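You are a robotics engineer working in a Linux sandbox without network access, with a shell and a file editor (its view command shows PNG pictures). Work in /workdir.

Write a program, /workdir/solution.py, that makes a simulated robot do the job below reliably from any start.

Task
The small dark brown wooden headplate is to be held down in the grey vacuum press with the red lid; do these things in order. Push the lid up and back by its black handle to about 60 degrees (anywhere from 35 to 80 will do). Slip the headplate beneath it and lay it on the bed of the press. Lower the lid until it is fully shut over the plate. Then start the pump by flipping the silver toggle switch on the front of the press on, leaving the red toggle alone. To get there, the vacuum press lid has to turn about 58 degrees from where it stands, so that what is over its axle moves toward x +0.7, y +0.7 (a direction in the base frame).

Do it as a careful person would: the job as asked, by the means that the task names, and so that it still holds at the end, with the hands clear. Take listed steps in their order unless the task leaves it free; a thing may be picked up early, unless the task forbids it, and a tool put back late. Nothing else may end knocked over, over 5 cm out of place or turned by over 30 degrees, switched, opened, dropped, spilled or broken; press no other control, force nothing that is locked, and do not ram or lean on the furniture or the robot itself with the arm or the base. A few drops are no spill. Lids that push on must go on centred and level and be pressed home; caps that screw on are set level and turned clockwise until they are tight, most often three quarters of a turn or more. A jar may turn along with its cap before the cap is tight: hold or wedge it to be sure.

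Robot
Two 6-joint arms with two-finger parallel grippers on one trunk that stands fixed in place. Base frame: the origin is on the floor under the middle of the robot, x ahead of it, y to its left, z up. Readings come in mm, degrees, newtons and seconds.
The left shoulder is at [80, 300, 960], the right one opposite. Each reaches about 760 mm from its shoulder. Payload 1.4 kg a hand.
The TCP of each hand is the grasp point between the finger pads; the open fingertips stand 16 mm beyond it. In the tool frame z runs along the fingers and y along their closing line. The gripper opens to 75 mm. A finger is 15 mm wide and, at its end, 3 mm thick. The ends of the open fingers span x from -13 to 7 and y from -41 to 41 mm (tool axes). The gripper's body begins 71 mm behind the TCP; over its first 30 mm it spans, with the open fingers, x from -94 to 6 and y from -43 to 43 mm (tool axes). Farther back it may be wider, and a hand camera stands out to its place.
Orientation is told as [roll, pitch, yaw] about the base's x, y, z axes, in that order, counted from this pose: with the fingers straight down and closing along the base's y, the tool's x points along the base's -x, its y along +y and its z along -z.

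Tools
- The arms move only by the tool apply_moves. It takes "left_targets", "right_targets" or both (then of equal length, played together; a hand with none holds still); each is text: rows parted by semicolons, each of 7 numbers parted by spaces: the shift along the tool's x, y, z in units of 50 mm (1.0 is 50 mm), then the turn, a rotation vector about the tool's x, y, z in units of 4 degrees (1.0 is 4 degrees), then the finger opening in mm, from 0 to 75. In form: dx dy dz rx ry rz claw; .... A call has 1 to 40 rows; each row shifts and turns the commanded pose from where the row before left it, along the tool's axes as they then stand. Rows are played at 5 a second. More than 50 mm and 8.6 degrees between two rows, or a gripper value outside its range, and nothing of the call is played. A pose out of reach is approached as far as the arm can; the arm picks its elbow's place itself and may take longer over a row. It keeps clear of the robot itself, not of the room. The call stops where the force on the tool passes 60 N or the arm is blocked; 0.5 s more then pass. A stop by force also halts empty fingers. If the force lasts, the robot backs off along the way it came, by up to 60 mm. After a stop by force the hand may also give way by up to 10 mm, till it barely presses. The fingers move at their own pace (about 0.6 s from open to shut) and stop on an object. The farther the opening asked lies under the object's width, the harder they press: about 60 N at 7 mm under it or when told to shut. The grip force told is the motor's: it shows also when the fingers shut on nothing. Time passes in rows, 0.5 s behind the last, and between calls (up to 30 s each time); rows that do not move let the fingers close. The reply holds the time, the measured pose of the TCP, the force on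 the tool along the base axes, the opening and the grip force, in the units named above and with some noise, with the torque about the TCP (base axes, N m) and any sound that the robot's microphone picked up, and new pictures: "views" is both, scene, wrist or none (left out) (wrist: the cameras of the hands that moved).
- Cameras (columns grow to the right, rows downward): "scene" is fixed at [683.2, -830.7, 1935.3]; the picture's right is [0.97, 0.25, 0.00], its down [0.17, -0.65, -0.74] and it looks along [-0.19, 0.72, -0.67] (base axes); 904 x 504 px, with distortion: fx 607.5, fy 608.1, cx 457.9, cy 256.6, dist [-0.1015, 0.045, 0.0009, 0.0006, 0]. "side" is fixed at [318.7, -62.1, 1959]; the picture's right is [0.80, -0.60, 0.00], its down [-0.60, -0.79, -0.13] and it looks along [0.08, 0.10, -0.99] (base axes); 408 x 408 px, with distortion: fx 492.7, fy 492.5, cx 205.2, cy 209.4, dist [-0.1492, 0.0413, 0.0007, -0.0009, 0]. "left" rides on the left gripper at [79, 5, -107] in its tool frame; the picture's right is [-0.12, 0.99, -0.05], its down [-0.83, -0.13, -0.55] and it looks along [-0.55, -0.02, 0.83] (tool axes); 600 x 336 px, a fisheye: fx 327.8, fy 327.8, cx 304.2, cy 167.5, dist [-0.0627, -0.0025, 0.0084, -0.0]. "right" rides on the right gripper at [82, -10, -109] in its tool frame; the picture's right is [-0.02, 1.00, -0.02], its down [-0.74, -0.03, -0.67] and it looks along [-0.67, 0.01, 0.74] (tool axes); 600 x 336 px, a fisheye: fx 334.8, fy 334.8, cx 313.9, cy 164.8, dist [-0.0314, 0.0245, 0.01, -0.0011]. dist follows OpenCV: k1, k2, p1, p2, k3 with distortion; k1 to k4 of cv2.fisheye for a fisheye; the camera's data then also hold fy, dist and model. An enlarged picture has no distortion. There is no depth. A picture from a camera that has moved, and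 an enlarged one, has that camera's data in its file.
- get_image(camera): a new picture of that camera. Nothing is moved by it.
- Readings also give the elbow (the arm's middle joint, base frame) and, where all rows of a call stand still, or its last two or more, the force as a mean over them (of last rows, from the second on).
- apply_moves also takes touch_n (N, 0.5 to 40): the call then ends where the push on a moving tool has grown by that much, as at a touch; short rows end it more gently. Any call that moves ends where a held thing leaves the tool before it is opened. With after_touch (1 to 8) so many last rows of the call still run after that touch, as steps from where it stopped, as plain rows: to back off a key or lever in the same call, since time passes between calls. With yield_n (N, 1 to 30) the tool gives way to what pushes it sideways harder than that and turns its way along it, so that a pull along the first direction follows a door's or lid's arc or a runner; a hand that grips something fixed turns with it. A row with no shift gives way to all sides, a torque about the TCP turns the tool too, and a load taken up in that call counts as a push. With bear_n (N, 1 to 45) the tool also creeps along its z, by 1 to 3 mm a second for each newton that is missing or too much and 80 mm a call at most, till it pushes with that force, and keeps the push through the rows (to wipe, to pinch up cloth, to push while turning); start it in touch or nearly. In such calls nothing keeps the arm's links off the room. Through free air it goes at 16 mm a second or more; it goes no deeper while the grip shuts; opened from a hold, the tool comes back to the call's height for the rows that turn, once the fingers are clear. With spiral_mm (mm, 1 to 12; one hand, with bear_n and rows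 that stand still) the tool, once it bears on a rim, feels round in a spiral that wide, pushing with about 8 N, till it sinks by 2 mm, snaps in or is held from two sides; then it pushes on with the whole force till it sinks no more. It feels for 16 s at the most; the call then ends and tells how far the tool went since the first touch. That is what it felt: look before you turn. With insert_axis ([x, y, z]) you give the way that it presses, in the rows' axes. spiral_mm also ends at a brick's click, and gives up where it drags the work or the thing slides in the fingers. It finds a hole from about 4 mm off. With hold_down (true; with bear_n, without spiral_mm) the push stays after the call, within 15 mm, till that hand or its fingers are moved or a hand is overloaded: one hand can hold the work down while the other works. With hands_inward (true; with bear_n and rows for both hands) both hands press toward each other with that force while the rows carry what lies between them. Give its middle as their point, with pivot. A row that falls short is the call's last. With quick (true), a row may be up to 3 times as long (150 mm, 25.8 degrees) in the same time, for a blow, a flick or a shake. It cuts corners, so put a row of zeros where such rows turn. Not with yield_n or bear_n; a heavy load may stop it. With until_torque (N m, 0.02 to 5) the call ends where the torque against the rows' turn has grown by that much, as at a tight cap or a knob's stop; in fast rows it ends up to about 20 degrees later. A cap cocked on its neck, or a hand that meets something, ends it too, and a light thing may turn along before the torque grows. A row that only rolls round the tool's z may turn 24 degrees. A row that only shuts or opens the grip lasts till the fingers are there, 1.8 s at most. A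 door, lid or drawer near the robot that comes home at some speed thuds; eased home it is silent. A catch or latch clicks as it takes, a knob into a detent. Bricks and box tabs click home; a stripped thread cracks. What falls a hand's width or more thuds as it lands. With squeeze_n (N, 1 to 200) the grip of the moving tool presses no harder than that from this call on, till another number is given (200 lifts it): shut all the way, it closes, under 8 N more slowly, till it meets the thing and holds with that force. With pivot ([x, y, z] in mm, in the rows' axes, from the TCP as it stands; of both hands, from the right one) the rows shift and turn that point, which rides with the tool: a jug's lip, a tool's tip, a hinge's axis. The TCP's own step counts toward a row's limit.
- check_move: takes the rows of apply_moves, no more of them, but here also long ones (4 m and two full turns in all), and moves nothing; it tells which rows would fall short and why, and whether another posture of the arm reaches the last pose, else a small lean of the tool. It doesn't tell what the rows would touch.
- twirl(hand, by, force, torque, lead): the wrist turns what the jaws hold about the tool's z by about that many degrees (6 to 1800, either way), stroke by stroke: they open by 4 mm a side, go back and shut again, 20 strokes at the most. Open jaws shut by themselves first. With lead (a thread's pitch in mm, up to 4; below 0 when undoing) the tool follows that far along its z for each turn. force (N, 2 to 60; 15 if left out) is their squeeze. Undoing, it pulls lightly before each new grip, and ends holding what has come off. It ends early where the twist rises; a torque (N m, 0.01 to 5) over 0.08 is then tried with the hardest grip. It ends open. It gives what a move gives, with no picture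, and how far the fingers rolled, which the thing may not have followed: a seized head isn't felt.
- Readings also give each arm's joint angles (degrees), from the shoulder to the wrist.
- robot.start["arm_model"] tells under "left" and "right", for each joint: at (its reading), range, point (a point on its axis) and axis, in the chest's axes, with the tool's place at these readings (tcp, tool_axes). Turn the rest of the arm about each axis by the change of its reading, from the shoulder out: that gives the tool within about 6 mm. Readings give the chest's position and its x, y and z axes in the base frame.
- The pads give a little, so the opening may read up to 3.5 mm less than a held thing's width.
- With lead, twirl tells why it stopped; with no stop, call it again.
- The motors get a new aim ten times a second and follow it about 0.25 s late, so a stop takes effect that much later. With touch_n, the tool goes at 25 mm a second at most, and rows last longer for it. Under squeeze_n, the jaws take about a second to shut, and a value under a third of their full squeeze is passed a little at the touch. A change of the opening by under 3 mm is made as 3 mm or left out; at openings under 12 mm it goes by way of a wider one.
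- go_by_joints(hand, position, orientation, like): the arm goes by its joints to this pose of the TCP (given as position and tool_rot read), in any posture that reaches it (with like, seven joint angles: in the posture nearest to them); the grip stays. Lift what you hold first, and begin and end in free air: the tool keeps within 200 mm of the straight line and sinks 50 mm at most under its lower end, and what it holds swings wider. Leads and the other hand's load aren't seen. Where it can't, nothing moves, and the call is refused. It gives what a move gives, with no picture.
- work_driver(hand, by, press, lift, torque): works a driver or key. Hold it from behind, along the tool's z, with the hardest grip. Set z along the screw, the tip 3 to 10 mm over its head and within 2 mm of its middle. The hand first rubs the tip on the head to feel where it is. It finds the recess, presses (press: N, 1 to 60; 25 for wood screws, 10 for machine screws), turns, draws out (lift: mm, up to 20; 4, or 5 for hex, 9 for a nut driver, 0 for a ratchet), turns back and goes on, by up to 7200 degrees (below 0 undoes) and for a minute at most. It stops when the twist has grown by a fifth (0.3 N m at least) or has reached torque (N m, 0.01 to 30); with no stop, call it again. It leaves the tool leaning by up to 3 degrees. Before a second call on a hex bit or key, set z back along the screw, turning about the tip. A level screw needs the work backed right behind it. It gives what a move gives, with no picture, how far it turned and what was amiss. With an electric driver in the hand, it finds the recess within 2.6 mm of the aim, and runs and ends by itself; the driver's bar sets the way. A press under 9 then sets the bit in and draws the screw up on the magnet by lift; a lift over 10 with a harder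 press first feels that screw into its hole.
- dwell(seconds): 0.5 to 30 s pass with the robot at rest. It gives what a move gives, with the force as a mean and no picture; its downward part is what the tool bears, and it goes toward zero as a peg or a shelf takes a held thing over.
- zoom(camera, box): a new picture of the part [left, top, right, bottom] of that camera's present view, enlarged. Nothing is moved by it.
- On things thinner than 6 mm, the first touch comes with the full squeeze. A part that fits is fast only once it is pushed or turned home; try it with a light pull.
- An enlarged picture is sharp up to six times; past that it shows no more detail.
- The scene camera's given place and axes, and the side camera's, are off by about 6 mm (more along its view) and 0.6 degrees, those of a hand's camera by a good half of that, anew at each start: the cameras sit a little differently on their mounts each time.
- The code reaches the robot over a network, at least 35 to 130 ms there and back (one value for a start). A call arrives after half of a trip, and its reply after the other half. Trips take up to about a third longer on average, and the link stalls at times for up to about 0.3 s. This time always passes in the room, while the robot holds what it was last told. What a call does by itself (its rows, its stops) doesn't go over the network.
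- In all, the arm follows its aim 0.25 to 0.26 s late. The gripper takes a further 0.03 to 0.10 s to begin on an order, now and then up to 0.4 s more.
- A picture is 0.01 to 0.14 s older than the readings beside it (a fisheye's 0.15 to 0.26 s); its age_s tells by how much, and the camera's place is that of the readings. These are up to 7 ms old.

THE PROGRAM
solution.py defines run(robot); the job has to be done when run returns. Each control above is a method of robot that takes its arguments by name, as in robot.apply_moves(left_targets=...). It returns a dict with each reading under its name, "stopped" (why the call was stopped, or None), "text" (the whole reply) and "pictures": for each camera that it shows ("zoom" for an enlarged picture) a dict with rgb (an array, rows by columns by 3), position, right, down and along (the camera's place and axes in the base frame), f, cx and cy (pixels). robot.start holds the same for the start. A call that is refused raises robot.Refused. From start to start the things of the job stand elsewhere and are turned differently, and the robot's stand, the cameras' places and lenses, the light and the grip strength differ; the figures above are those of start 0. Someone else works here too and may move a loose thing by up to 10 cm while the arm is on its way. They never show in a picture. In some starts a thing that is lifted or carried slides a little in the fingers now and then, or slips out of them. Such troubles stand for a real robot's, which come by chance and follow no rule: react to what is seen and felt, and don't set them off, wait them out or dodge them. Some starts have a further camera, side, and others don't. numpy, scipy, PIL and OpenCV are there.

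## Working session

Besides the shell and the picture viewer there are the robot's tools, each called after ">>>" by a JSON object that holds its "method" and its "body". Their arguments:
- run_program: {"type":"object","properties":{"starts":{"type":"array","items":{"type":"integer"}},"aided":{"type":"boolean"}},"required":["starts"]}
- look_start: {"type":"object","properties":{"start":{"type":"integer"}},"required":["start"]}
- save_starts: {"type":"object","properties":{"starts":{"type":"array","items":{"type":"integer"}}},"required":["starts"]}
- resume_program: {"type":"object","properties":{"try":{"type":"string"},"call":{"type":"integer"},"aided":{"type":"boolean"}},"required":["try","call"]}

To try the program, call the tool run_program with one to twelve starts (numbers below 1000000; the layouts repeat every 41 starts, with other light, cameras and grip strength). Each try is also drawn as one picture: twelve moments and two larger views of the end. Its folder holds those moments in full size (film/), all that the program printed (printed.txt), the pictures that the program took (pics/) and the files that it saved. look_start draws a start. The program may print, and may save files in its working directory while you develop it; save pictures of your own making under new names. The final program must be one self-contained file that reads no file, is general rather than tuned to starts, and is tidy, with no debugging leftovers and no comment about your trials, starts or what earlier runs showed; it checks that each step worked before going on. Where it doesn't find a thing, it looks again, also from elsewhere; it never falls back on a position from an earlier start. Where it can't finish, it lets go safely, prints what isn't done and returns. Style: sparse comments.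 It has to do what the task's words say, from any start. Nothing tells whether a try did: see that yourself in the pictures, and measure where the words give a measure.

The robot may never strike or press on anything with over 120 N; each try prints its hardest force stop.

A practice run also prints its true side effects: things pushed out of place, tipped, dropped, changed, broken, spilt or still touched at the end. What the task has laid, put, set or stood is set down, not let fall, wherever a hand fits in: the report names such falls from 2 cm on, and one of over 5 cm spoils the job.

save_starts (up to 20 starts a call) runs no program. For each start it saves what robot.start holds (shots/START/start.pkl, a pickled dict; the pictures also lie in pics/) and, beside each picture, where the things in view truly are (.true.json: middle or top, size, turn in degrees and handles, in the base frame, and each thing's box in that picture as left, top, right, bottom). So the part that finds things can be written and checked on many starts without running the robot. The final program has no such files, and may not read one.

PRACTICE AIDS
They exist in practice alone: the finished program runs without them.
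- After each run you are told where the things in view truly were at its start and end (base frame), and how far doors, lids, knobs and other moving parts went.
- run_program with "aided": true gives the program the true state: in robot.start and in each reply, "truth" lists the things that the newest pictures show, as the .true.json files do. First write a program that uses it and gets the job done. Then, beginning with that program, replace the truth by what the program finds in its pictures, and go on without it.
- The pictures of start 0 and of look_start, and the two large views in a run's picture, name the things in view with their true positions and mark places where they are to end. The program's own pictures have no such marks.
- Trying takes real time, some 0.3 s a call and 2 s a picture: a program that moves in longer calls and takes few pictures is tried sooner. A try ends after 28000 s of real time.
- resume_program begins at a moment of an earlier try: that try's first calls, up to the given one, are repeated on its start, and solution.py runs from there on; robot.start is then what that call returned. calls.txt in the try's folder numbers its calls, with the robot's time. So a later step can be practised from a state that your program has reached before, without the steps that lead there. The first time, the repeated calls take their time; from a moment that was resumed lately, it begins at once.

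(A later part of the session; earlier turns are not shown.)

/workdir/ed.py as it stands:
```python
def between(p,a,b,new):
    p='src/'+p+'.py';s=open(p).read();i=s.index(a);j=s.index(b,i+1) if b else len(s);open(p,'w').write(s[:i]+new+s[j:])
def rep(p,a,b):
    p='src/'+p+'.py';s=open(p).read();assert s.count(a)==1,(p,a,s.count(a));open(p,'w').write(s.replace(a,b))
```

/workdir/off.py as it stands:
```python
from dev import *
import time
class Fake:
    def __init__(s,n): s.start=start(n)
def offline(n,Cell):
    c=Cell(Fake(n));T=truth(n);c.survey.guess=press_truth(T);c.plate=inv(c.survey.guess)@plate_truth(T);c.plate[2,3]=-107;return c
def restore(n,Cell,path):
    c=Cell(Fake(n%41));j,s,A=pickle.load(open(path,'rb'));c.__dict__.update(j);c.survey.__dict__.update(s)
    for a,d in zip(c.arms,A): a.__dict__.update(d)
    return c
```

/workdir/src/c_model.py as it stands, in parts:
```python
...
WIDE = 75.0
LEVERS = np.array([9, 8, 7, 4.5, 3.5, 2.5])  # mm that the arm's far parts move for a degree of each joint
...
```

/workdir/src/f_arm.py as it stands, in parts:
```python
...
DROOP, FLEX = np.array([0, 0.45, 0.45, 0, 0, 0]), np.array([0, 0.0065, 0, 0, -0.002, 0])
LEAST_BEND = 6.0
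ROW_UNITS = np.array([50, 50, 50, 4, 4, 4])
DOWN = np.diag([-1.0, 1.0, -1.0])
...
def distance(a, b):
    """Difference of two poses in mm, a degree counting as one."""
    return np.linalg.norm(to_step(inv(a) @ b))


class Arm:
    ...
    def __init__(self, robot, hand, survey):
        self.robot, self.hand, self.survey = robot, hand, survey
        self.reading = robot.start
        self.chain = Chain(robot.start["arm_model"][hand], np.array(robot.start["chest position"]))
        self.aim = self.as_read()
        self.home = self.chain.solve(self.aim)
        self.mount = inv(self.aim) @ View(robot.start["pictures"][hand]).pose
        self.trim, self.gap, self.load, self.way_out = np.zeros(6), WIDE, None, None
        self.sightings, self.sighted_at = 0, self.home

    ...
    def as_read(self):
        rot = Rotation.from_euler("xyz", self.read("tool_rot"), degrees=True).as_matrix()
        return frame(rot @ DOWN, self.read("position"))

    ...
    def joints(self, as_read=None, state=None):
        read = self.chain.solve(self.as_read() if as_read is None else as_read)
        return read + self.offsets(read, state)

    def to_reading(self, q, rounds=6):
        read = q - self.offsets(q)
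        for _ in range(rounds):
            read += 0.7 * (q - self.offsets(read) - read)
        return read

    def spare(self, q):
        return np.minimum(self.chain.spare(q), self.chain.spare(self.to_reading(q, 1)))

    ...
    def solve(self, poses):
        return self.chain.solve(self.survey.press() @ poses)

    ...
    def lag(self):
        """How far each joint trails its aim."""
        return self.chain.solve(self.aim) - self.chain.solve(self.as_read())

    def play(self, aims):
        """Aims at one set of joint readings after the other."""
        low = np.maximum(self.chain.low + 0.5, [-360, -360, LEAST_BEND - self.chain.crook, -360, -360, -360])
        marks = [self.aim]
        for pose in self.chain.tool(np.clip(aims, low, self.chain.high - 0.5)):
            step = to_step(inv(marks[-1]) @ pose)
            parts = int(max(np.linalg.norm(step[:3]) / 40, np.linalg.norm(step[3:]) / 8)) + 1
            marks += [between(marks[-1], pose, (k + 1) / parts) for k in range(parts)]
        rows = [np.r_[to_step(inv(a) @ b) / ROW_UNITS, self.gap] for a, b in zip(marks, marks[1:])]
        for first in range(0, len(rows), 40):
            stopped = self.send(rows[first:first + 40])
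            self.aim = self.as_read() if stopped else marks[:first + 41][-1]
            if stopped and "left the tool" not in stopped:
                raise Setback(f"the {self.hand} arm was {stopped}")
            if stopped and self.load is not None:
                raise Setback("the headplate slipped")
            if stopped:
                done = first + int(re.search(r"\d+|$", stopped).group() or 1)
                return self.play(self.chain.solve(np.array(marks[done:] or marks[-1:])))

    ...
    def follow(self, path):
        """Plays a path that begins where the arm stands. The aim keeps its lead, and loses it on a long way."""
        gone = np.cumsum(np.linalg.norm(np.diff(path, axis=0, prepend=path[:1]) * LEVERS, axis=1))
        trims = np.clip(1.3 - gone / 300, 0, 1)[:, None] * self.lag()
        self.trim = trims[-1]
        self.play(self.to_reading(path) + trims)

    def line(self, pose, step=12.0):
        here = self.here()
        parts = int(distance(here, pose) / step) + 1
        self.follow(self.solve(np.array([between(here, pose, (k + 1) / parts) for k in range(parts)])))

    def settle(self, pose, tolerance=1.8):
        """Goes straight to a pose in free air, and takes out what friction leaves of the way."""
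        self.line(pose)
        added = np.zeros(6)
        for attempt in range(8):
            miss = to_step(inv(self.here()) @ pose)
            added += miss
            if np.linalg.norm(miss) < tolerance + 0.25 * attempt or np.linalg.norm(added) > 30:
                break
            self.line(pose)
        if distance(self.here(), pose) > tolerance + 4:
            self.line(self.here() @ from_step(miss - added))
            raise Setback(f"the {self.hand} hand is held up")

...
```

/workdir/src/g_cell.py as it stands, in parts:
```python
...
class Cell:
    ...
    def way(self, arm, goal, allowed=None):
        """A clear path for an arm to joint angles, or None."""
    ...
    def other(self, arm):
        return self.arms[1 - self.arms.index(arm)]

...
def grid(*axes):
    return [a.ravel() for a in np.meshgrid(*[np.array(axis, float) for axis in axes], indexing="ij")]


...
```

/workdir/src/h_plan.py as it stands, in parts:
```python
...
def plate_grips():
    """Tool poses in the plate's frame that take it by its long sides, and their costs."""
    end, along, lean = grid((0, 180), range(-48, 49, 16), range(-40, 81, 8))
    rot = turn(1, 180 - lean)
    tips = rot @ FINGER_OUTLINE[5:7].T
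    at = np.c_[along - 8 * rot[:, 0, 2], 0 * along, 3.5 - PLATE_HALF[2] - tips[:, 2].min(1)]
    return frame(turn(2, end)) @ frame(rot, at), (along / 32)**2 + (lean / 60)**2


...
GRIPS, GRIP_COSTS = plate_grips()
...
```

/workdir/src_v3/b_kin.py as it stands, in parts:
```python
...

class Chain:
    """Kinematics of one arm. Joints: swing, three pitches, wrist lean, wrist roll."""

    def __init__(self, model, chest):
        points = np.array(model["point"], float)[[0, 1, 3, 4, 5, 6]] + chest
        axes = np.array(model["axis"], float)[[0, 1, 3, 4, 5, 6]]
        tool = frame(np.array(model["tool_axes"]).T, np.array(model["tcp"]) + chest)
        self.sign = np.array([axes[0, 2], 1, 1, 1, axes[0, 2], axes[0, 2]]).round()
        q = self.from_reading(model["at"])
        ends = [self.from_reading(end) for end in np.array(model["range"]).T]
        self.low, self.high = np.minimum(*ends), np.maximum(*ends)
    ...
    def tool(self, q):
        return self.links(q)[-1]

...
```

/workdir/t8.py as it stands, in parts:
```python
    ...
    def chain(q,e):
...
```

```bash
cd /workdir && ./lg 022 8 188 22 | cut -c1-120; awk '$1>=196 && $1<=240' runs/022_start8/lag.txt | awk '{printf "%s %s q",$1,$3; for(i=5;i<=10;i++)printf " %.1f",$i; printf " | lag"; for(i=11;i<=16;i++)printf " %.1f",$i; printf " | moved"; for(i=17;i<=22;i++)printf " %.1f",$i; print ""}'
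```

```text
188 358.1 look left lid 39.7/0.4 ('jump', ([1.7, 1.6, -1.1]), ([0.2, 0.5, 0.2, -4.8, -1.2, -7.2])) [lid 39.6 sw -0 pl [-
194 363.9 settle [-53.4 44.6 217.3] miss [-0.4 -0.4 -0.8 0.2 -0.2 0.]
196 365.1 look left lid 39.8/0.4 ('jump', ([-0.1, 0.1, -0.1]), ([0.2, 0.5, 0.2, -4.8, -1.2, -7.3])) [lid 39.6 sw -0 pl [
200 369.0 settle [-46.5 36.6 207.2] miss [-0.7 1.7 -1.1 0.4 -0. 0.]
201 370.4 line [-41.2 30.1 206.] miss [0.1 3.1 0.1 -0.1 0. -0.1] [lid 38.9 sw -0 pl [-15.7 73.4 7.] 171]
202 371.6 push [0. 0. 2.] at [-40.9 29.6 222.2] off [-0.4 -0.5 13.2] F [-1.9 2.9 -2.5] 6.0 [lid 38.9 sw -0 pl [-15.7 73.
203 373.3 out [-62.1 59. 262.7] [lid 38.9 sw -0 pl [-15.7 73.4 7.] 171]
208 377.7 settle [-60.6 53.8 237.2] miss [-0.1 -2.4 1.2 0.5 -0.1 0.1]
210 378.8 look left lid 39.4/0.4 ('jump', ([0. , -0.9, 0.5]), ([0.1, 0.5, 0.1, -4.9, -1.1, -7.5])) [lid 38.9 sw -0 pl [-
212 381.2 settle [-54.4 44.6 216.5] miss [0.7 -0.1 0. -0.2 0.1 0.2]
214 382.3 look left lid 39.2/0.4 ('jump', ([-0.3, -0.4, -1.]), ([0.1, 0.5, 0.1, -4.9, -1.2, -7.5])) [lid 38.9 sw -0 pl [
220 387.9 settle [-48.1 36.6 205.7] miss [0.7 -1.3 0.2 0.4 0. -0.3]
221 389.1 line [-42.9 30.1 204.6] miss [-2.7 18.8 -7.4 -2.2 -0.1 0.] [lid 38.1 sw -0 pl [-15.7 73.4 7.] 171]
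222 390.1 push [0. 0. 2.] at [-46.6 36.6 253.1] off [-1. 2.5 28.7] F [-2.7 2.7 -2.3] 6.0 [lid 38.1 sw -0 pl [-15.7 73.4 
223 391.5 out [-70. 65.2 281.9] [lid 38.1 sw -0 pl [-15.7 73.4 7.] 171]
226 394.9 settle [-62.3 53.8 235.7] miss [-0.3 0.7 0. 0.2 -0.1 0.1]
228 396.0 look left lid 38.6/0.4 ('jump', ([0. , -0.2, 0.3]), ([0.1, 0.5, 0.1, -5. , -1.1, -7.6])) [lid 38.1 sw -0 pl [-
229 397.9 settle [-56.6 44.6 214.5] miss [0.4 0.3 -0.9 0.3 -0.2 0.1]
231 399.0 look left lid 38.7/0.4 ('jump', ([-0.2, -0. , -1.3]), ([0.1, 0.6, 0.1, -4.9, -1.2, -7.5])) [lid 38.1 sw -0 pl 
238 405.4 settle [-49.9 36.6 204.2] miss [0.1 0.1 -0.8 -0.1 -0. 0.1]
239 406.9 line [-44.6 30.1 203.1] miss [-3.2 17.8 -7.5 -1.6 -0.3 0.1] [lid 38.0 sw -0 pl [-15.7 73.4 7.] 171]
240 407.9 push [0. 0. 2.] at [-49.9 36. 251.6] off [-1.9 2.2 29.5] F [-2.8 3.8 -2.5] 6.0 [lid 38.0 sw -0 pl [-15.7 73.4 
197 line q -5.2 49.5 30.6 19.8 0.6 87.9 | lag -0.1 -0.6 2.2 -1.0 -0.2 0.1 | moved -0.0 2.2 -3.3 -0.6 -0.1 0.1
198 line q -5.2 51.9 27.5 21.4 0.6 87.8 | lag -0.0 -1.8 4.5 -1.8 -0.2 0.2 | moved 0.0 2.4 -3.1 1.7 -0.0 -0.1
199 line q -5.2 50.9 31.1 19.6 0.7 87.9 | lag 0.0 -2.1 3.2 -0.6 -0.3 0.2 | moved -0.0 -1.0 3.6 -1.9 0.2 0.1
200 line q -5.2 50.9 28.4 22.3 0.7 87.9 | lag 0.1 -2.3 4.7 -2.2 -0.4 0.1 | moved 0.1 0.0 -2.8 2.8 -0.0 -0.0
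201 line q -5.1 55.8 18.6 26.3 0.6 87.9 | lag 0.0 -3.4 7.7 -4.0 -0.4 0.2 | moved 0.0 4.9 -9.8 4.0 -0.1 -0.0
202 g q -5.2 55.2 19.3 23.5 0.5 88.2 | lag 0.1 -2.7 3.3 -2.1 -0.4 0.3 | moved -0.1 -0.6 0.7 -2.9 -0.1 0.3
203 line q -5.0 44.4 32.0 21.2 0.4 88.2 | lag -0.1 -1.7 3.1 -1.9 -0.3 0.2 | moved 0.2 -10.9 12.8 -2.3 -0.0 0.1
204 line q -5.1 44.8 34.0 21.9 0.4 88.2 | lag -0.1 -0.9 1.2 -0.2 -0.2 -0.1 | moved -0.1 0.4 2.0 0.7 0.0 -0.1
205 line q -5.2 45.6 31.1 24.2 0.4 87.7 | lag -0.1 -0.8 2.2 -0.7 -0.1 -0.0 | moved -0.1 0.8 -3.0 2.3 0.0 -0.4
206 line q -5.3 45.7 31.1 24.1 0.3 87.8 | lag 0.0 -0.9 3.3 -1.2 0.1 0.0 | moved -0.1 0.1 -0.0 -0.0 -0.1 0.1
207 line q -5.1 45.7 33.0 23.6 0.9 87.8 | lag -0.0 -1.0 2.3 -1.2 -0.2 0.0 | moved 0.1 -0.0 2.0 -0.5 0.5 0.0
208 line q -5.1 45.9 31.7 24.2 0.8 87.9 | lag -0.0 -1.3 2.8 -1.7 -0.4 -0.0 | moved -0.0 0.2 -1.3 0.5 -0.1 0.1
211 line q -5.1 46.2 34.5 19.9 0.4 87.8 | lag -0.2 -0.5 2.9 -1.7 -0.5 0.1 | moved -0.0 0.3 2.7 -4.2 -0.5 -0.1
212 line q -5.2 46.9 35.3 19.2 0.3 88.2 | lag -0.2 -0.3 2.3 -1.1 -0.5 -0.1 | moved -0.0 0.7 0.8 -0.7 -0.1 0.4
215 line q -5.2 49.9 32.7 19.2 0.4 88.1 | lag -0.2 -0.3 1.4 -0.6 -0.6 -0.1 | moved -0.0 3.0 -2.8 0.1 0.0 -0.1
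216 line q -5.3 51.2 28.9 21.3 0.4 88.1 | lag -0.1 -1.8 4.5 -2.3 -0.6 -0.1 | moved -0.1 1.4 -3.8 2.0 0.0 0.0
217 line q -5.2 50.4 32.2 19.1 0.4 88.2 | lag -0.1 -2.3 4.3 -1.8 -0.6 -0.2 | moved 0.0 -0.8 3.3 -2.2 0.0 0.0
218 line q -5.3 50.0 33.0 18.7 0.2 88.2 | lag -0.0 -2.6 3.2 -0.8 -0.5 -0.3 | moved -0.1 -0.3 0.8 -0.4 -0.2 0.1
219 line q -5.3 49.8 32.0 20.5 0.3 87.8 | lag 0.0 -2.5 3.2 -1.7 -0.4 -0.0 | moved 0.0 -0.3 -1.0 1.8 0.0 -0.4
220 line q -5.2 49.9 31.7 20.2 0.5 87.8 | lag -0.0 -2.6 3.6 -2.3 -0.5 0.2 | moved 0.1 0.2 -0.3 -0.3 0.2 0.0
221 line q -5.3 52.4 24.1 22.4 0.1 88.2 | lag 0.0 -1.5 4.1 -1.7 -0.2 0.2 | moved -0.1 2.5 -7.6 2.3 -0.4 0.3
222 g q -5.2 52.0 22.6 19.6 0.1 88.5 | lag -0.1 -3.2 4.4 -2.2 -0.5 0.4 | moved 0.1 -0.4 -1.5 -2.9 -0.0 0.3
223 line q -5.2 40.8 37.8 15.8 0.1 88.6 | lag -0.1 -1.9 1.9 -0.6 -0.6 0.2 | moved -0.0 -11.2 15.2 -3.8 -0.0 0.1
224 line q -5.3 44.0 33.3 23.3 0.1 88.4 | lag -0.1 -1.1 2.7 -1.2 -0.3 -0.1 | moved -0.1 3.1 -4.5 7.5 0.0 -0.2
225 line q -5.3 44.5 34.4 22.2 0.0 88.3 | lag -0.0 -0.8 2.5 -0.8 0.0 -0.3 | moved -0.1 0.5 1.0 -1.1 -0.1 -0.1
226 line q -5.2 45.0 33.4 23.3 0.6 88.2 | lag -0.1 -1.0 3.2 -1.5 -0.2 -0.4 | moved 0.1 0.5 -0.9 1.0 0.6 -0.1
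229 line q -5.3 46.1 36.7 19.2 0.5 88.2 | lag -0.2 -0.8 3.2 -2.0 -0.5 -0.5 | moved -0.1 1.2 3.2 -4.0 -0.0 -0.0
232 line q -5.3 49.0 34.6 18.5 0.2 87.8 | lag -0.2 -0.6 2.1 -1.7 -0.5 -0.2 | moved -0.0 3.0 -2.5 -0.5 -0.3 -0.4
233 line q -5.3 49.6 33.2 18.4 0.2 87.8 | lag -0.3 -1.1 2.7 -1.5 -0.5 0.1 | moved 0.0 0.6 -1.4 -0.2 0.1 0.0
234 line q -5.4 49.5 33.8 18.6 0.1 87.8 | lag -0.2 -1.5 2.8 -1.6 -0.4 0.3 | moved -0.1 -0.1 0.6 0.2 -0.1 -0.0
235 line q -5.4 49.6 33.4 18.5 0.2 88.1 | lag -0.2 -2.0 3.3 -1.5 -0.3 0.3 | moved 0.0 0.1 -0.4 -0.1 0.1 0.3
236 line q -5.4 49.5 34.1 18.4 0.2 88.1 | lag -0.1 -2.4 3.1 -1.3 -0.3 0.2 | moved -0.0 -0.2 0.7 -0.1 0.0 -0.0
237 line q -5.3 49.5 33.7 18.9 0.3 88.1 | lag -0.1 -2.8 3.2 -1.6 -0.3 0.2 | moved 0.1 0.1 -0.3 0.5 0.1 0.0
238 line q -5.3 48.8 34.6 18.2 0.2 88.1 | lag -0.1 -2.4 2.6 -1.1 -0.3 0.1 | moved -0.0 -0.8 0.8 -0.7 -0.0 -0.0
239 line q -5.4 51.7 25.8 22.3 0.2 88.2 | lag -0.1 -1.5 3.9 -1.8 -0.3 0.0 | moved -0.0 2.9 -8.8 4.1 -0.0 0.1
240 g q -5.4 52.2 20.9 22.5 0.1 88.4 | lag -0.1 -4.0 6.7 -4.1 -0.3 0.4 | moved -0.0 0.6 -4.8 0.3 -0.1 0.2
```

```bash
cd /workdir && cat > t50.py <<'E'
import numpy as np,glob,sys
np.set_printoptions(precision=2,suppress=True,linewidth=200)
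for f in sorted(glob.glob(f'runs/{sys.argv[1]}_*/lag.txt')):
    R=[l.split() for l in open(f)]
    for h in('left','right'):
        r=[x for x in R if x[1]==h]
        if len(r)<30: continue
        D=np.array([x[4:] for x in r],float);who=np.array([x[2] for x in r]);q,lag,mv,ad=D[:,:6],D[:,6:12],D[:,12:18],D[:,18:]
        free=(who=='line')&(q[:,2]>50);print(f,h,free.sum())
        for j in range(6):
            o=[]
            for sg in(1,-1):
                m=free&(mv[:,j]*sg>0.5)&(ad[:,j]*sg>0)
                o+=[m.sum(),np.percentile(lag[m,j],[10,50,90]) if m.any() else None]
            print('  ',j,*o)
E
python t50.py 022; python -c "
from off import *
from h_plan import *
c=offline(8,Cell);print(c.arms[0].chain.crook)"
```

```text
runs/022_start22/lag.txt right 23
   0 0 None 1 [-0.46 -0.46 -0.46]
   1 9 [-0.15  0.03  0.89] 3 [-1.81 -1.69 -1.38]
   2 5 [-1.07  0.51  0.75] 10 [-1.96 -0.51  0.18]
   3 5 [0.01 0.36 1.09] 7 [-0.39 -0.26  0.01]
   4 1 [0.25 0.25 0.25] 3 [-1.14 -0.85 -0.64]
   5 0 None 1 [-0.94 -0.94 -0.94]
runs/022_start28/lag.txt right 8
   0 0 None 0 None
   1 3 [0.48 0.57 0.75] 3 [-1.53 -1.34 -1.32]
   2 0 None 7 [-0.56 -0.47  0.42]
   3 3 [-0.55 -0.28 -0.06] 0 None
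   4 0 None 0 None
   5 0 None 1 [-0.98 -0.98 -0.98]
runs/022_start6/lag.txt left 31
   0 6 [0.11 0.19 0.39] 1 [-0.26 -0.26 -0.26]
   1 10 [0.21 0.54 0.85] 10 [-1.05 -0.58 -0.18]
   2 14 [-0.27  0.22  0.66] 8 [-1.41 -0.6  -0.34]
   3 6 [-0.14  0.65  1.4 ] 18 [-0.99 -0.65  0.09]
   4 6 [0.18 0.34 0.46] 1 [-0.49 -0.49 -0.49]
   5 7 [-0.17 -0.09  0.49] 1 [-1.41 -1.41 -1.41]
runs/022_start8/lag.txt left 22
   0 5 [0.09 0.16 0.29] 1 [-0.48 -0.48 -0.48]
   1 11 [0.28 0.72 0.98] 6 [-1.46 -1.42 -0.93]
   2 6 [0.4  1.12 1.32] 12 [-0.7  -0.48  0.58]
   3 8 [-0.68  0.17  0.82] 6 [-1.2  -0.98  0.2 ]
   4 4 [-0.02  0.29  0.42] 3 [-0.95 -0.83 -0.69]
   5 2 [-0.61 -0.52 -0.43] 1 [-1.52 -1.52 -1.52]
-13.760143095098215
```

```bash
cd /workdir && export OMP_NUM_THREADS=1 && cp -r src src_v4 && cat > e1.py <<'E'
from ed import *
rep('f_arm',"LEAST_BEND = 6.0\n","FRICTION = np.array([0.2, 0.62, 0.38, 0.35, 0.35, 0.35])  # degrees that a joint's aim must lead before it moves\nLEAST_BEND = 6.0\n")
rep('f_arm',"        self.trim, self.gap, self.load, self.way_out = np.zeros(6), WIDE, None, None\n","        self.trim, self.strain = np.zeros((2, 6))\n        self.gap, self.load, self.way_out = WIDE, None, None\n")
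rep('f_arm','''    def play(self, aims):
        """Aims at one set of joint readings after the other."""
''','''    def strains(self, start, aims, gain=1.0):
        """How much of each joint's friction is taken up, as its aim goes from a pose through these."""
        steps = gain * np.diff([self.chain.solve(start), *aims], axis=0)
        sums = itertools.accumulate([self.strain, *steps], lambda a, b: np.clip(a + b, -FRICTION, FRICTION))
        return np.array(list(sums)[1:])

    def play(self, aims):
        """Aims at one set of joint readings after the other."""
        self.strain = self.strains(self.aim, aims)[-1]
''')
between('f_arm','        """Plays a path that begins','    def line','''        """Plays a path that begins where the arm stands, aiming ahead of the friction. Other lead fades on the way."""
        gone = np.cumsum(np.linalg.norm(np.diff(path, axis=0, prepend=path[:1]) * LEVERS, axis=1))
        reads = self.to_reading(path)
        trims = np.clip(1.3 - gone / 300, 0, 1)[:, None] * (self.lag() - self.strain)
        trims += self.strains(self.as_read(), reads, 3)
        self.trim = trims[-1]
        self.play(reads + trims)

''')
E
python e1.py; ./mk z_dbg; cat > t51.py <<'E'
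import re,sys,glob,numpy as np
for f in sorted(glob.glob(f'runs/{sys.argv[1]}_*/dbg.txt')):
    prev=0;n=[];ms=[];th=0
    for l in open(f):
        if not l[:4].strip().isdigit(): continue
        c=int(l.split()[0])
        if ' settle' in l: n.append(c-prev)
        if ' line' in l: ms.append(round(np.linalg.norm(np.array(re.findall(r'\[([-\d\. ]+)\]',l)[1].split(),float)[:3])))
        if 'TEXT' not in l: prev=c
        th+='thud' in l
    print(f,'settles',len(n),'mean %.1f'%np.mean(n),'max',max(n),'lines',ms,'thuds',th)
E
python t51.py 022
```

```text
runs/022_start22/dbg.txt settles 20 mean 1.8 max 3 lines [1, 5, 3, 4] thuds 0
runs/022_start28/dbg.txt settles 27 mean 2.2 max 8 lines [1, 8, 1, 2] thuds 0
runs/022_start6/dbg.txt settles 19 mean 1.6 max 3 lines [4, 2, 3, 8] thuds 0
runs/022_start8/dbg.txt settles 34 mean 2.6 max 7 lines [1, 2, 16, 5, 3, 20, 20, 11, 6] thuds 1
```

>>> {"method": "run_program", "body": {"starts": [28,8,22,13,14,27], "aided": true}}

```text
start 28: the program ran to its end; ended at 722 s after 379 calls; force stops 0; side effects: none; picture: runs/023_start28/film.png
truly, at the start (base frame, mm): vacuum press lid middle [647.0, -356.0, 1001.0], turned to -0.0 degrees (shut 0.0, open 95.0); walnut headplate middle [742.0, -69.0, 863.0], turned -124.0 degrees; vacuum press bed top [649.0, -356.0, 970.0], turned -91.0 degrees; vacuum press pump switch middle [504.0, -223.0, 900.0], turned to -0.0 degrees (shut 0.0, open 50.0); vacuum press vent valve middle [502.0, -303.0, 900.0], turned to -0.0 degrees (shut 0.0, open 50.0); vacuum press diaphragm middle [649.0, -356.0, 994.0], slid to -0.0 (shut 0.0, open 20.0)
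truly, at the end (base frame, mm): vacuum press lid middle [647.0, -356.0, 1001.0], turned to 0.0 degrees (shut 0.0, open 95.0); walnut headplate middle [653.0, -357.0, 977.0], turned 179.0 degrees; vacuum press bed top [649.0, -356.0, 970.0], turned -91.0 degrees; vacuum press pump switch middle [504.0, -223.0, 915.0], turned to 50.0 degrees (shut 0.0, open 50.0); vacuum press vent valve middle [502.0, -303.0, 900.0], turned to -0.0 degrees (shut 0.0, open 50.0); vacuum press diaphragm middle [649.0, -356.0, 986.0], slid to 8.5 (shut 0.0, open 20.0)
truly, parts that move: vacuum press lid turns from 0 (shut) to 95 (open) degrees: -0 at the start, -0 to 52.5 on the way, 0 at the end; vacuum press pump switch turns from 0 (shut) to 50 (open) degrees: -0 at the start, -0 to 50 on the way, 50 at the end; vacuum press vent valve turns from 0 (shut) to 50 (open) degrees: -0 at the start, -0 to -0 on the way, -0 at the end; vacuum press diaphragm slides from 0 (shut) to 20 (open) mm: -0 at the start, -0 to 8.5 on the way, 8.5 at the end
Trying again: the right hand is held up.
Done: the headplate is in the shut press and the pump is on.

start 8: the program ran to its end; ended at 553 s after 306 calls; force stops 0; side effects: none; picture: runs/023_start8/film.png
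truly, at the start (base frame, mm): vacuum press lid middle [808.0, 291.0, 1004.0], turned to -0.0 degrees (shut 0.0, open 95.0); walnut headplate middle [690.0, 562.0, 866.0], turned 115.0 degrees; vacuum press bed top [809.0, 293.0, 973.0], turned -44.0 degrees; vacuum press pump switch middle [613.0, 277.0, 904.0], turned to -0.0 degrees (shut 0.0, open 50.0); vacuum press vent valve middle [670.0, 221.0, 904.0], turned to -0.0 degrees (shut 0.0, open 50.0); vacuum press diaphragm middle [809.0, 293.0, 998.0], slid to -0.0 (shut 0.0, open 20.0)
truly, at the end (base frame, mm): vacuum press lid middle [808.0, 291.0, 1004.0], turned to 0.0 degrees (shut 0.0, open 95.0); walnut headplate middle [754.0, 333.0, 980.0], turned -144.0 degrees; vacuum press bed top [809.0, 293.0, 973.0], turned -44.0 degrees; vacuum press pump switch middle [613.0, 277.0, 918.0], turned to 50.0 degrees (shut 0.0, open 50.0)
truly, parts that move: vacuum press lid turns from 0 (shut) to 95 (open) degrees: -0 at the start, -0 to 39.2 on the way, 0 at the end; vacuum press pump switch turns from 0 (shut) to 50 (open) degrees: -0 at the start, -0 to 50 on the way, 50 at the end; vacuum press vent valve turns from 0 (shut) to 50 (open) degrees: -0 at the start, -0 to -0 on the way, -0 at the end; vacuum press diaphragm slides from 0 (shut) to 20 (open) mm: -0 at the start, -0 to 8.5 on the way, 8.5 at the end
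Done: the headplate is in the shut press and the pump is on.

start 22: the program ran to its end; ended at 550 s after 286 calls; force stops 0; side effects: none; picture: runs/023_start22/film.png
truly, at the start (base frame, mm): vacuum press lid middle [627.0, -327.0, 1006.0], turned to -0.0 degrees (shut 0.0, open 95.0); walnut headplate middle [652.0, -51.0, 867.0], turned -97.0 degrees; vacuum press bed top [628.0, -327.0, 974.0], turned -89.0 degrees; vacuum press pump switch middle [478.0, -201.0, 905.0], turned to -0.0 degrees (shut 0.0, open 50.0); vacuum press vent valve middle [480.0, -281.0, 905.0], turned to -0.0 degrees (shut 0.0, open 50.0); vacuum press diaphragm middle [628.0, -327.0, 999.0], slid to -0.0 (shut 0.0, open 20.0)
truly, at the end (base frame, mm): vacuum press lid middle [627.0, -327.0, 1006.0], turned to 0.0 degrees (shut 0.0, open 95.0); walnut headplate middle [632.0, -331.0, 981.0], turned 1.0 degrees; vacuum press bed top [628.0, -327.0, 974.0], turned -89.0 degrees; vacuum press pump switch middle [478.0, -201.0, 920.0], turned to 50.0 degrees (shut 0.0, open 50.0); vacuum press vent valve middle [480.0, -281.0, 905.0], turned to -0.0 degrees (shut 0.0, open 50.0); vacuum press diaphragm middle [628.0, -327.0, 990.0], slid to 8.5 (shut 0.0, open 20.0)
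truly, parts that move: vacuum press lid turns from 0 (shut) to 95 (open) degrees: -0 at the start, -0 to 53.8 on the way, 0 at the end; vacuum press pump switch turns from 0 (shut) to 50 (open) degrees: -0 at the start, -0 to 50 on the way, 50 at the end; vacuum press vent valve turns from 0 (shut) to 50 (open) degrees: -0 at the start, -0 to -0 on the way, -0 at the end; vacuum press diaphragm slides from 0 (shut) to 20 (open) mm: -0 at the start, -0 to 8.5 on the way, 8.5 at the end
Done: the headplate is in the shut press and the pump is on.

start 13: the program ran to its end; ended at 352 s after 203 calls; force stops 0; side effects: none; picture: runs/023_start13/film.png
truly, at the start (base frame, mm): vacuum press lid middle [566.0, -534.0, 1014.0], turned to -0.0 degrees (shut 0.0, open 95.0); walnut headplate middle [725.0, -323.0, 876.0], turned 130.0 degrees; vacuum press bed top [568.0, -535.0, 983.0], turned -135.0 degrees; vacuum press pump switch middle [555.0, -338.0, 914.0], turned to -0.0 degrees (shut 0.0, open 50.0); vacuum press vent valve middle [498.0, -395.0, 914.0], turned to -0.0 degrees (shut 0.0, open 50.0)
truly, at the end (base frame, mm): vacuum press lid middle [566.0, -534.0, 1014.0], turned to 0.0 degrees (shut 0.0, open 95.0); walnut headplate middle [569.0, -537.0, 990.0], turned 135.0 degrees; vacuum press bed top [568.0, -535.0, 983.0], turned -135.0 degrees; vacuum press pump switch middle [555.0, -338.0, 928.0], turned to 50.0 degrees (shut 0.0, open 50.0); vacuum press vent valve middle [498.0, -395.0, 914.0], turned to -0.0 degrees (shut 0.0, open 50.0)
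truly, parts that move: vacuum press lid turns from 0 (shut) to 95 (open) degrees: -0 at the start, -0 to 53.5 on the way, 0 at the end; vacuum press pump switch turns from 0 (shut) to 50 (open) degrees: -0 at the start, -0 to 50 on the way, 50 at the end; vacuum press vent valve turns from 0 (shut) to 50 (open) degrees: -0 at the start, -0 to -0 on the way, -0 at the end; vacuum press diaphragm slides from 0 (shut) to 20 (open) mm: -0 at the start, -0 to -0 on the way, -0 at the end
Done: the headplate is in the shut press and the pump is on.

start 14: the program ran to its end; ended at 742 s after 375 calls; force stops 0; side effects: none; picture: runs/023_start14/film.png
truly, at the start (base frame, mm): vacuum press lid middle [658.0, -418.0, 1008.0], turned to -0.0 degrees (shut 0.0, open 95.0); walnut headplate middle [706.0, -130.0, 870.0], turned -175.0 degrees; vacuum press bed top [659.0, -418.0, 977.0], turned -93.0 degrees; vacuum press pump switch middle [518.0, -281.0, 907.0], turned to -0.0 degrees (shut 0.0, open 50.0); vacuum press vent valve middle [514.0, -361.0, 907.0], turned to -0.0 degrees (shut 0.0, open 50.0)
truly, at the end (base frame, mm): vacuum press lid middle [658.0, -418.0, 1008.0], turned to 0.0 degrees (shut 0.0, open 95.0); walnut headplate middle [666.0, -418.0, 984.0], turned 178.0 degrees; vacuum press bed top [659.0, -418.0, 977.0], turned -93.0 degrees; vacuum press pump switch middle [518.0, -281.0, 922.0], turned to 50.0 degrees (shut 0.0, open 50.0); vacuum press vent valve middle [514.0, -361.0, 907.0], turned to -0.0 degrees (shut 0.0, open 50.0)
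truly, parts that move: vacuum press lid turns from 0 (shut) to 95 (open) degrees: -0 at the start, -0 to 49.9 on the way, 0 at the end; vacuum press pump switch turns from 0 (shut) to 50 (open) degrees: -0 at the start, -0 to 50 on the way, 50 at the end; vacuum press vent valve turns from 0 (shut) to 50 (open) degrees: -0 at the start, -0 to -0 on the way, -0 at the end; vacuum press diaphragm slides from 0 (shut) to 20 (open) mm: -0 at the start, -0 to -0 on the way, -0 at the end
Trying again: the headplate is not seen where it was.
Done: the headplate is in the shut press and the pump is on.

start 27: the program ran to its end; ended at 383 s after 194 calls; force stops 0; side effects: none; picture: runs/023_start27/film.png
truly, at the start (base frame, mm): vacuum press lid middle [594.0, -161.0, 997.0], turned to -0.0 degrees (shut 0.0, open 95.0); walnut headplate middle [671.0, 126.0, 859.0], turned -31.0 degrees; vacuum press bed top [596.0, -161.0, 966.0], turned -84.0 degrees; vacuum press pump switch middle [436.0, -46.0, 897.0], turned to -0.0 degrees (shut 0.0, open 50.0); vacuum press vent valve middle [444.0, -125.0, 897.0], turned to -0.0 degrees (shut 0.0, open 50.0); vacuum press diaphragm middle [596.0, -161.0, 991.0], slid to -0.0 (shut 0.0, open 20.0)
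truly, at the end (base frame, mm): vacuum press lid middle [594.0, -161.0, 997.0], turned to 0.0 degrees (shut 0.0, open 95.0); walnut headplate middle [580.0, -112.0, 973.0], turned -25.0 degrees; vacuum press bed top [596.0, -161.0, 966.0], turned -84.0 degrees; vacuum press pump switch middle [436.0, -46.0, 912.0], turned to 50.0 degrees (shut 0.0, open 50.0); vacuum press vent valve middle [444.0, -125.0, 897.0], turned to -0.0 degrees (shut 0.0, open 50.0); vacuum press diaphragm middle [596.0, -161.0, 982.0], slid to 8.5 (shut 0.0, open 20.0)
truly, parts that move: vacuum press lid turns from 0 (shut) to 95 (open) degrees: -0 at the start, -0 to 55.5 on the way, 0 at the end; vacuum press pump switch turns from 0 (shut) to 50 (open) degrees: -0 at the start, -0 to 50 on the way, 50 at the end; vacuum press vent valve turns from 0 (shut) to 50 (open) degrees: -0 at the start, -0 to -0 on the way, -0 at the end; vacuum press diaphragm slides from 0 (shut) to 20 (open) mm: -0 at the start, -0 to 8.5 on the way, 8.5 at the end
Done: the headplate is in the shut press and the pump is on.
```

```bash
cd /workdir; python t51.py 023; python t50.py 023 | grep "runs\|^   [12] "; W=190 ./lg 023 14 0 900 | grep "plan\|LOAD\|BACK\|!!\|stroke\|SHUT_\|OPEN_\|PUMP" | cut -c1-175; ./lg 023 28 0 900 | grep -B4 -A2 '!!' | cut -c1-140
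```

```text
runs/023_start13/dbg.txt settles 16 mean 2.2 max 8 lines [1, 8, 1] thuds 0
runs/023_start14/dbg.txt settles 29 mean 2.7 max 6 lines [3, 1, 5, 9, 9, 7, 3] thuds 0
runs/023_start22/dbg.txt settles 26 mean 1.8 max 4 lines [1, 5, 5, 3, 2] thuds 1
runs/023_start27/dbg.txt settles 16 mean 1.6 max 8 lines [5, 5, 1] thuds 0
runs/023_start28/dbg.txt settles 33 mean 2.5 max 7 lines [2, 6, 4, 4, 7, 6, 4] thuds 1
runs/023_start8/dbg.txt settles 29 mean 1.7 max 9 lines [2, 2, 2, 3, 4, 2] thuds 0
runs/023_start13/lag.txt right 21
   1 8 [0.17 0.48 0.73] 6 [-1.31 -0.92 -0.35]
   2 8 [0.4  0.62 1.04] 8 [-0.73 -0.49  0.34]
runs/023_start14/lag.txt right 41
   1 9 [-0.24  0.52  0.77] 7 [-1.32 -0.96 -0.72]
   2 16 [-0.35  0.26  1.61] 16 [-1.19 -0.47  0.43]
runs/023_start22/lag.txt right 25
   1 8 [-0.45  0.29  0.49] 7 [-1.93 -1.5  -1.22]
   2 10 [-0.34  0.15  0.55] 10 [-0.67 -0.41 -0.2 ]
runs/023_start27/lag.txt right 18
   1 10 [0.02 0.29 0.64] 7 [-0.86 -0.46 -0.4 ]
   2 2 [0.45 0.55 0.66] 6 [-1.04 -0.59 -0.32]
runs/023_start28/lag.txt right 36
   1 11 [-0.12  0.94  1.57] 10 [-1.96 -0.31 -0.08]
   2 17 [-0.59  1.75  3.09] 13 [-1.28 -0.79  1.56]
runs/023_start8/lag.txt left 35
   1 17 [0.61 0.9  1.21] 8 [-1.22 -0.69 -0.39]
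   2 14 [-1.02 -0.56  0.21] 17 [-2.11 -1.24 -0.59]
 4 8.5 OPEN_LID cpu 5 [lid -0.0 sw -0 pl [32.5 288.8 -107.] -172]
 6 8.5 stroke right [-0. 0. -4. 5. -90.] [50. 0. 21. 5. -90.] 7.5
 13 26.0 stroke right [-0.1 0. -4. 5. -90.] [50. 0. 21. 5. -90.] 7.5
 64 128.2 OPEN_LID cpu 11 [lid 49.9 sw -0 pl [32.5 288.8 -107.] -172]
 66 128.2 LOAD_PLATE cpu 12 [lid 49.9 sw -0 pl [32.5 288.8 -107.] -172]
 70 138.6 plan (2.5, 'right', ([-53.1, 0. , 13.3]), ([0.6, 0. , -0.8]), None, (None,))
 81 167.1 BACK_OFF cpu 23 [lid 49.9 sw -0 pl [91.8 283.7 -107.] -172]
 81 167.1 LOAD_PLATE cpu 23 [lid 49.9 sw -0 pl [91.8 283.7 -107.] -172]
 86 181.8 plan (31.2, 'right', ([-26.8, -0.5, 17.9]), ([0.8, -0.4, -0.5]), (([58.7, 287.4, -107.]), 7), (([-39.6, 1.8, 0.]),))
121 252.3 LOAD_PLATE cpu 40 [lid 49.9 sw -0 pl [91.8 283.7 -107.] -172]
126 265.9 plan (30.5, 'right', ([-39.4, 7.3, 20.3]), ([0.7, -0. , -0.7]), (([73.5, 287. , -107.]), 7), (([-24.3, 1.1, 0.]),))
158 333.8 LOAD_PLATE cpu 57 [lid 49.9 sw -0 pl [90.8 283.7 -107.] -172]
163 347.2 plan (31.0, 'right', ([-39.4, 7.3, 20.3]), ([0.7, -0. , -0.7]), (([73.4, 287.2, -107.]), 7), (([-24.3, 1.1, 0.]),))
190 408.8 LOAD_PLATE cpu 73 [lid 49.9 sw -0 pl [92.7 284.8 -107.] -172]
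195 422.2 plan (28.6, 'right', ([-37.6, -5.7, 21.]), ([0.6, 0.1, -0.8]), (([69.6, 287.1, -107.]), 7), (([-24.3, 1.2, 0.]),))
233 499.3 LOAD_PLATE cpu 90 [lid 49.9 sw -0 pl [73.7 285.8 -107.] -172]
238 513.4 plan (4.8, 'right', ([-53.9, 0. , 12.4]), ([0.7, 0. , -0.7]), None, (None,))
282 585.4 LOAD_PLATE cpu 102 [lid 49.9 sw -0 pl [6.9 -0.8 7.] -179]
287 593.8 SHUT_LID cpu 105 [lid 49.9 sw -0 pl [6.9 -0.8 7.] -179]
289 593.8 stroke right [49.8 0. 21. 5. -90.] [0. 0. 16. 5. -90.] 8.0
338 682.3 SHUT_LID cpu 107 [lid -0.0 sw -0 pl [6.9 -0.8 7.] -179]
340 682.3 START_PUMP cpu 108 [lid -0.0 sw -0 pl [6.9 -0.8 7.] -179]
374 733.6 BACK_OFF cpu 112 [lid 0.0 sw 50 pl [6.9 -0.8 7.] -179]
 72 171.2 travel right [96.8 289.5 -52.3] [23. 74. 28. 23. 32. 111.] [lid 52.3 sw -0 pl [87.2 288.3 -107.] -123]
 77 175.2 settle [96.3 289.6 -58.6] miss [0.3 2.6 -1.7 0.1 -0.2 0.]
 79 176.2 look right lid 52.4/0.4 ('jump', ([-0. , 0. , 0.1]), ([-0.1, -0.2, 0.1, 0.6, 0.1, 0.1])) [lid 52.3 sw -0 pl [87.2 288.3 -107.] -12
 79 176.2 plate None (([89.3, 289.9, -107.]), 57.4) [lid 52.3 sw -0 pl [87.2 288.3 -107.] -123]
 85 182.9 !! the right hand is held up [-3.6 -18.9 7.8 0.7 -0.7 -1.1]
 85 182.9 BACK_OFF cpu 32 [lid 52.3 sw -0 pl [89.2 288.4 -107.] -123]
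 85 182.9 LOAD_PLATE cpu 32 [lid 52.3 sw -0 pl [89.2 288.4 -107.] -123]
```

```bash
cd /workdir && cat > lq <<'E'
#!/bin/bash
awk -v a=$3 -v b=$4 '$1>=a && $1<=b' runs/$1_start$2/lag.txt | awk '{printf "%s q",$1; for(i=5;i<=10;i++)printf " %.1f",$i; printf " | lag"; for(i=11;i<=16;i++)printf " %.1f",$i; print ""}'
E
chmod +x lq; ./lq 023 28 72 85; for s in 13 27 8 14; do ./lg 023 $s 0 900 | awk '/settle/ && $1-p>5 {print "'$s'",p,$0} {p=$1}'; done
```

```text
72 q 22.6 72.1 30.9 21.6 31.4 111.5 | lag 0.3 1.9 -2.1 1.7 0.8 0.6
73 q 22.8 73.7 29.3 23.3 32.1 111.7 | lag 0.3 1.5 -2.2 1.4 0.5 0.6
74 q 22.8 73.6 27.8 23.6 31.5 112.0 | lag 0.2 0.3 -0.8 0.1 0.2 0.4
75 q 22.8 73.3 31.3 21.6 31.9 111.5 | lag 0.2 0.4 -2.2 1.4 0.9 -0.0
76 q 22.7 73.0 29.2 22.7 32.1 111.8 | lag 0.2 1.2 -3.0 2.3 0.7 0.6
77 q 22.8 74.0 27.0 24.7 32.0 111.9 | lag 0.3 1.2 -0.8 0.5 -0.1 0.2
80 q 24.0 78.3 21.7 27.5 35.3 115.2 | lag 0.2 1.4 -1.9 1.1 0.8 0.5
81 q 23.9 78.8 20.6 28.6 35.7 115.4 | lag 0.0 1.1 -0.9 0.6 0.7 0.3
82 q 24.0 79.2 20.0 27.6 35.6 114.9 | lag 0.1 -0.7 -0.3 0.4 0.2 0.1
83 q 23.8 77.5 24.3 27.1 35.6 115.5 | lag 0.1 0.3 -3.2 2.1 0.1 0.5
84 q 24.0 78.6 22.6 28.7 35.5 114.9 | lag 0.3 1.4 -2.8 1.6 0.1 0.2
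85 q 24.0 76.2 29.5 23.1 35.8 115.0 | lag 0.1 0.7 -1.1 2.7 0.3 -0.0
13 76  84 162.8 settle [-77.4 266.5 -75.2] miss [-1.4 0.5 -2. 0.1 0.2 -0.2]
27 23  31 53.4 settle [-126.7 -0.8 66.7] miss [0.7 -2.6 0.2 0.3 0.2 -0.3]
8 78  87 158.6 settle [147.1 246.4 -84.6] miss [-0.1 2.2 -0.7 0.1 0.2 -0.1]
14 73  79 166.0 settle [-19.9 283. -49.7] miss [1.4 -0.9 3.2 0.1 -0. -0.3]
14 202 208 461.3 settle [60.3 275.9 -64.] miss [-0.4 -3. -1.5 0.4 -0.4 0.2]
```

```bash
cd /workdir && export OMP_NUM_THREADS=1 && cat > e1.py <<'E'
from ed import *
rep('b_kin','''    def spare(self, q):''','''    def bent(self, q, least):
        """The posture drawn in, straight toward the shoulder, till the elbow has this much bend."""
        return q + np.maximum(least - self.crook - q[..., 2:3], 0) * FOLD

    def spare(self, q):''')
rep('b_kin','''

class Chain:''','''
FOLD = np.array([0, -0.49, 1, -0.51, 0, 0])


class Chain:''')
rep('f_arm',"LEAST_BEND = 6.0","LEAST_BEND = 8.0")
rep('f_arm',"""        self.strain = self.strains(self.aim, aims)[-1]
        low = np.maximum(self.chain.low + 0.5, [-360, -360, LEAST_BEND - self.chain.crook, -360, -360, -360])
        marks = [self.aim]
        for pose in self.chain.tool(np.clip(aims, low, self.chain.high - 0.5)):
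""","""        aims = np.clip(self.chain.bent(aims, 2), self.chain.low + 0.5, self.chain.high - 0.5)
        self.strain, marks = self.strains(self.aim, aims)[-1], [self.aim]
        for pose in self.chain.tool(aims):
""")
rep('f_arm',"        reads = self.to_reading(path)\n","        reads = self.chain.bent(self.to_reading(path), LEAST_BEND)\n")
rep('f_arm',"""                break
            self.line(pose)
""","""                break
            q, goal = self.joints(), self.solve(pose)
            near = goal + (q - goal)[2] * FOLD
            self.follow(np.array([near if distance(*self.chain.tool([near, goal])) < 0.7 * tolerance else goal]))
""")
rep('h_plan',"grid((0, 180), range(-48, 49, 16), range(-40, 81, 8))","grid((0, 180), (-58, *range(-48, 49, 16)), range(-40, 81, 8))")
rep('h_plan',"(along / 32)**2 + (lean / 60)**2","(along / 32)**2 + 3 * (along < -50) + (lean / 60)**2")
E
python e1.py; ./mk z_dbg; python - <<'E'
import sys;sys.path.insert(0,'/workdir/src')
from h_plan import *
print(GRIPS[11].round(2))
E
```

```text
[[ -0.67   0.     0.74 -63.95]
 [  0.     1.     0.     0.  ]
 [ -0.74   0.    -0.67  12.41]
 [  0.     0.     0.     1.  ]]
```

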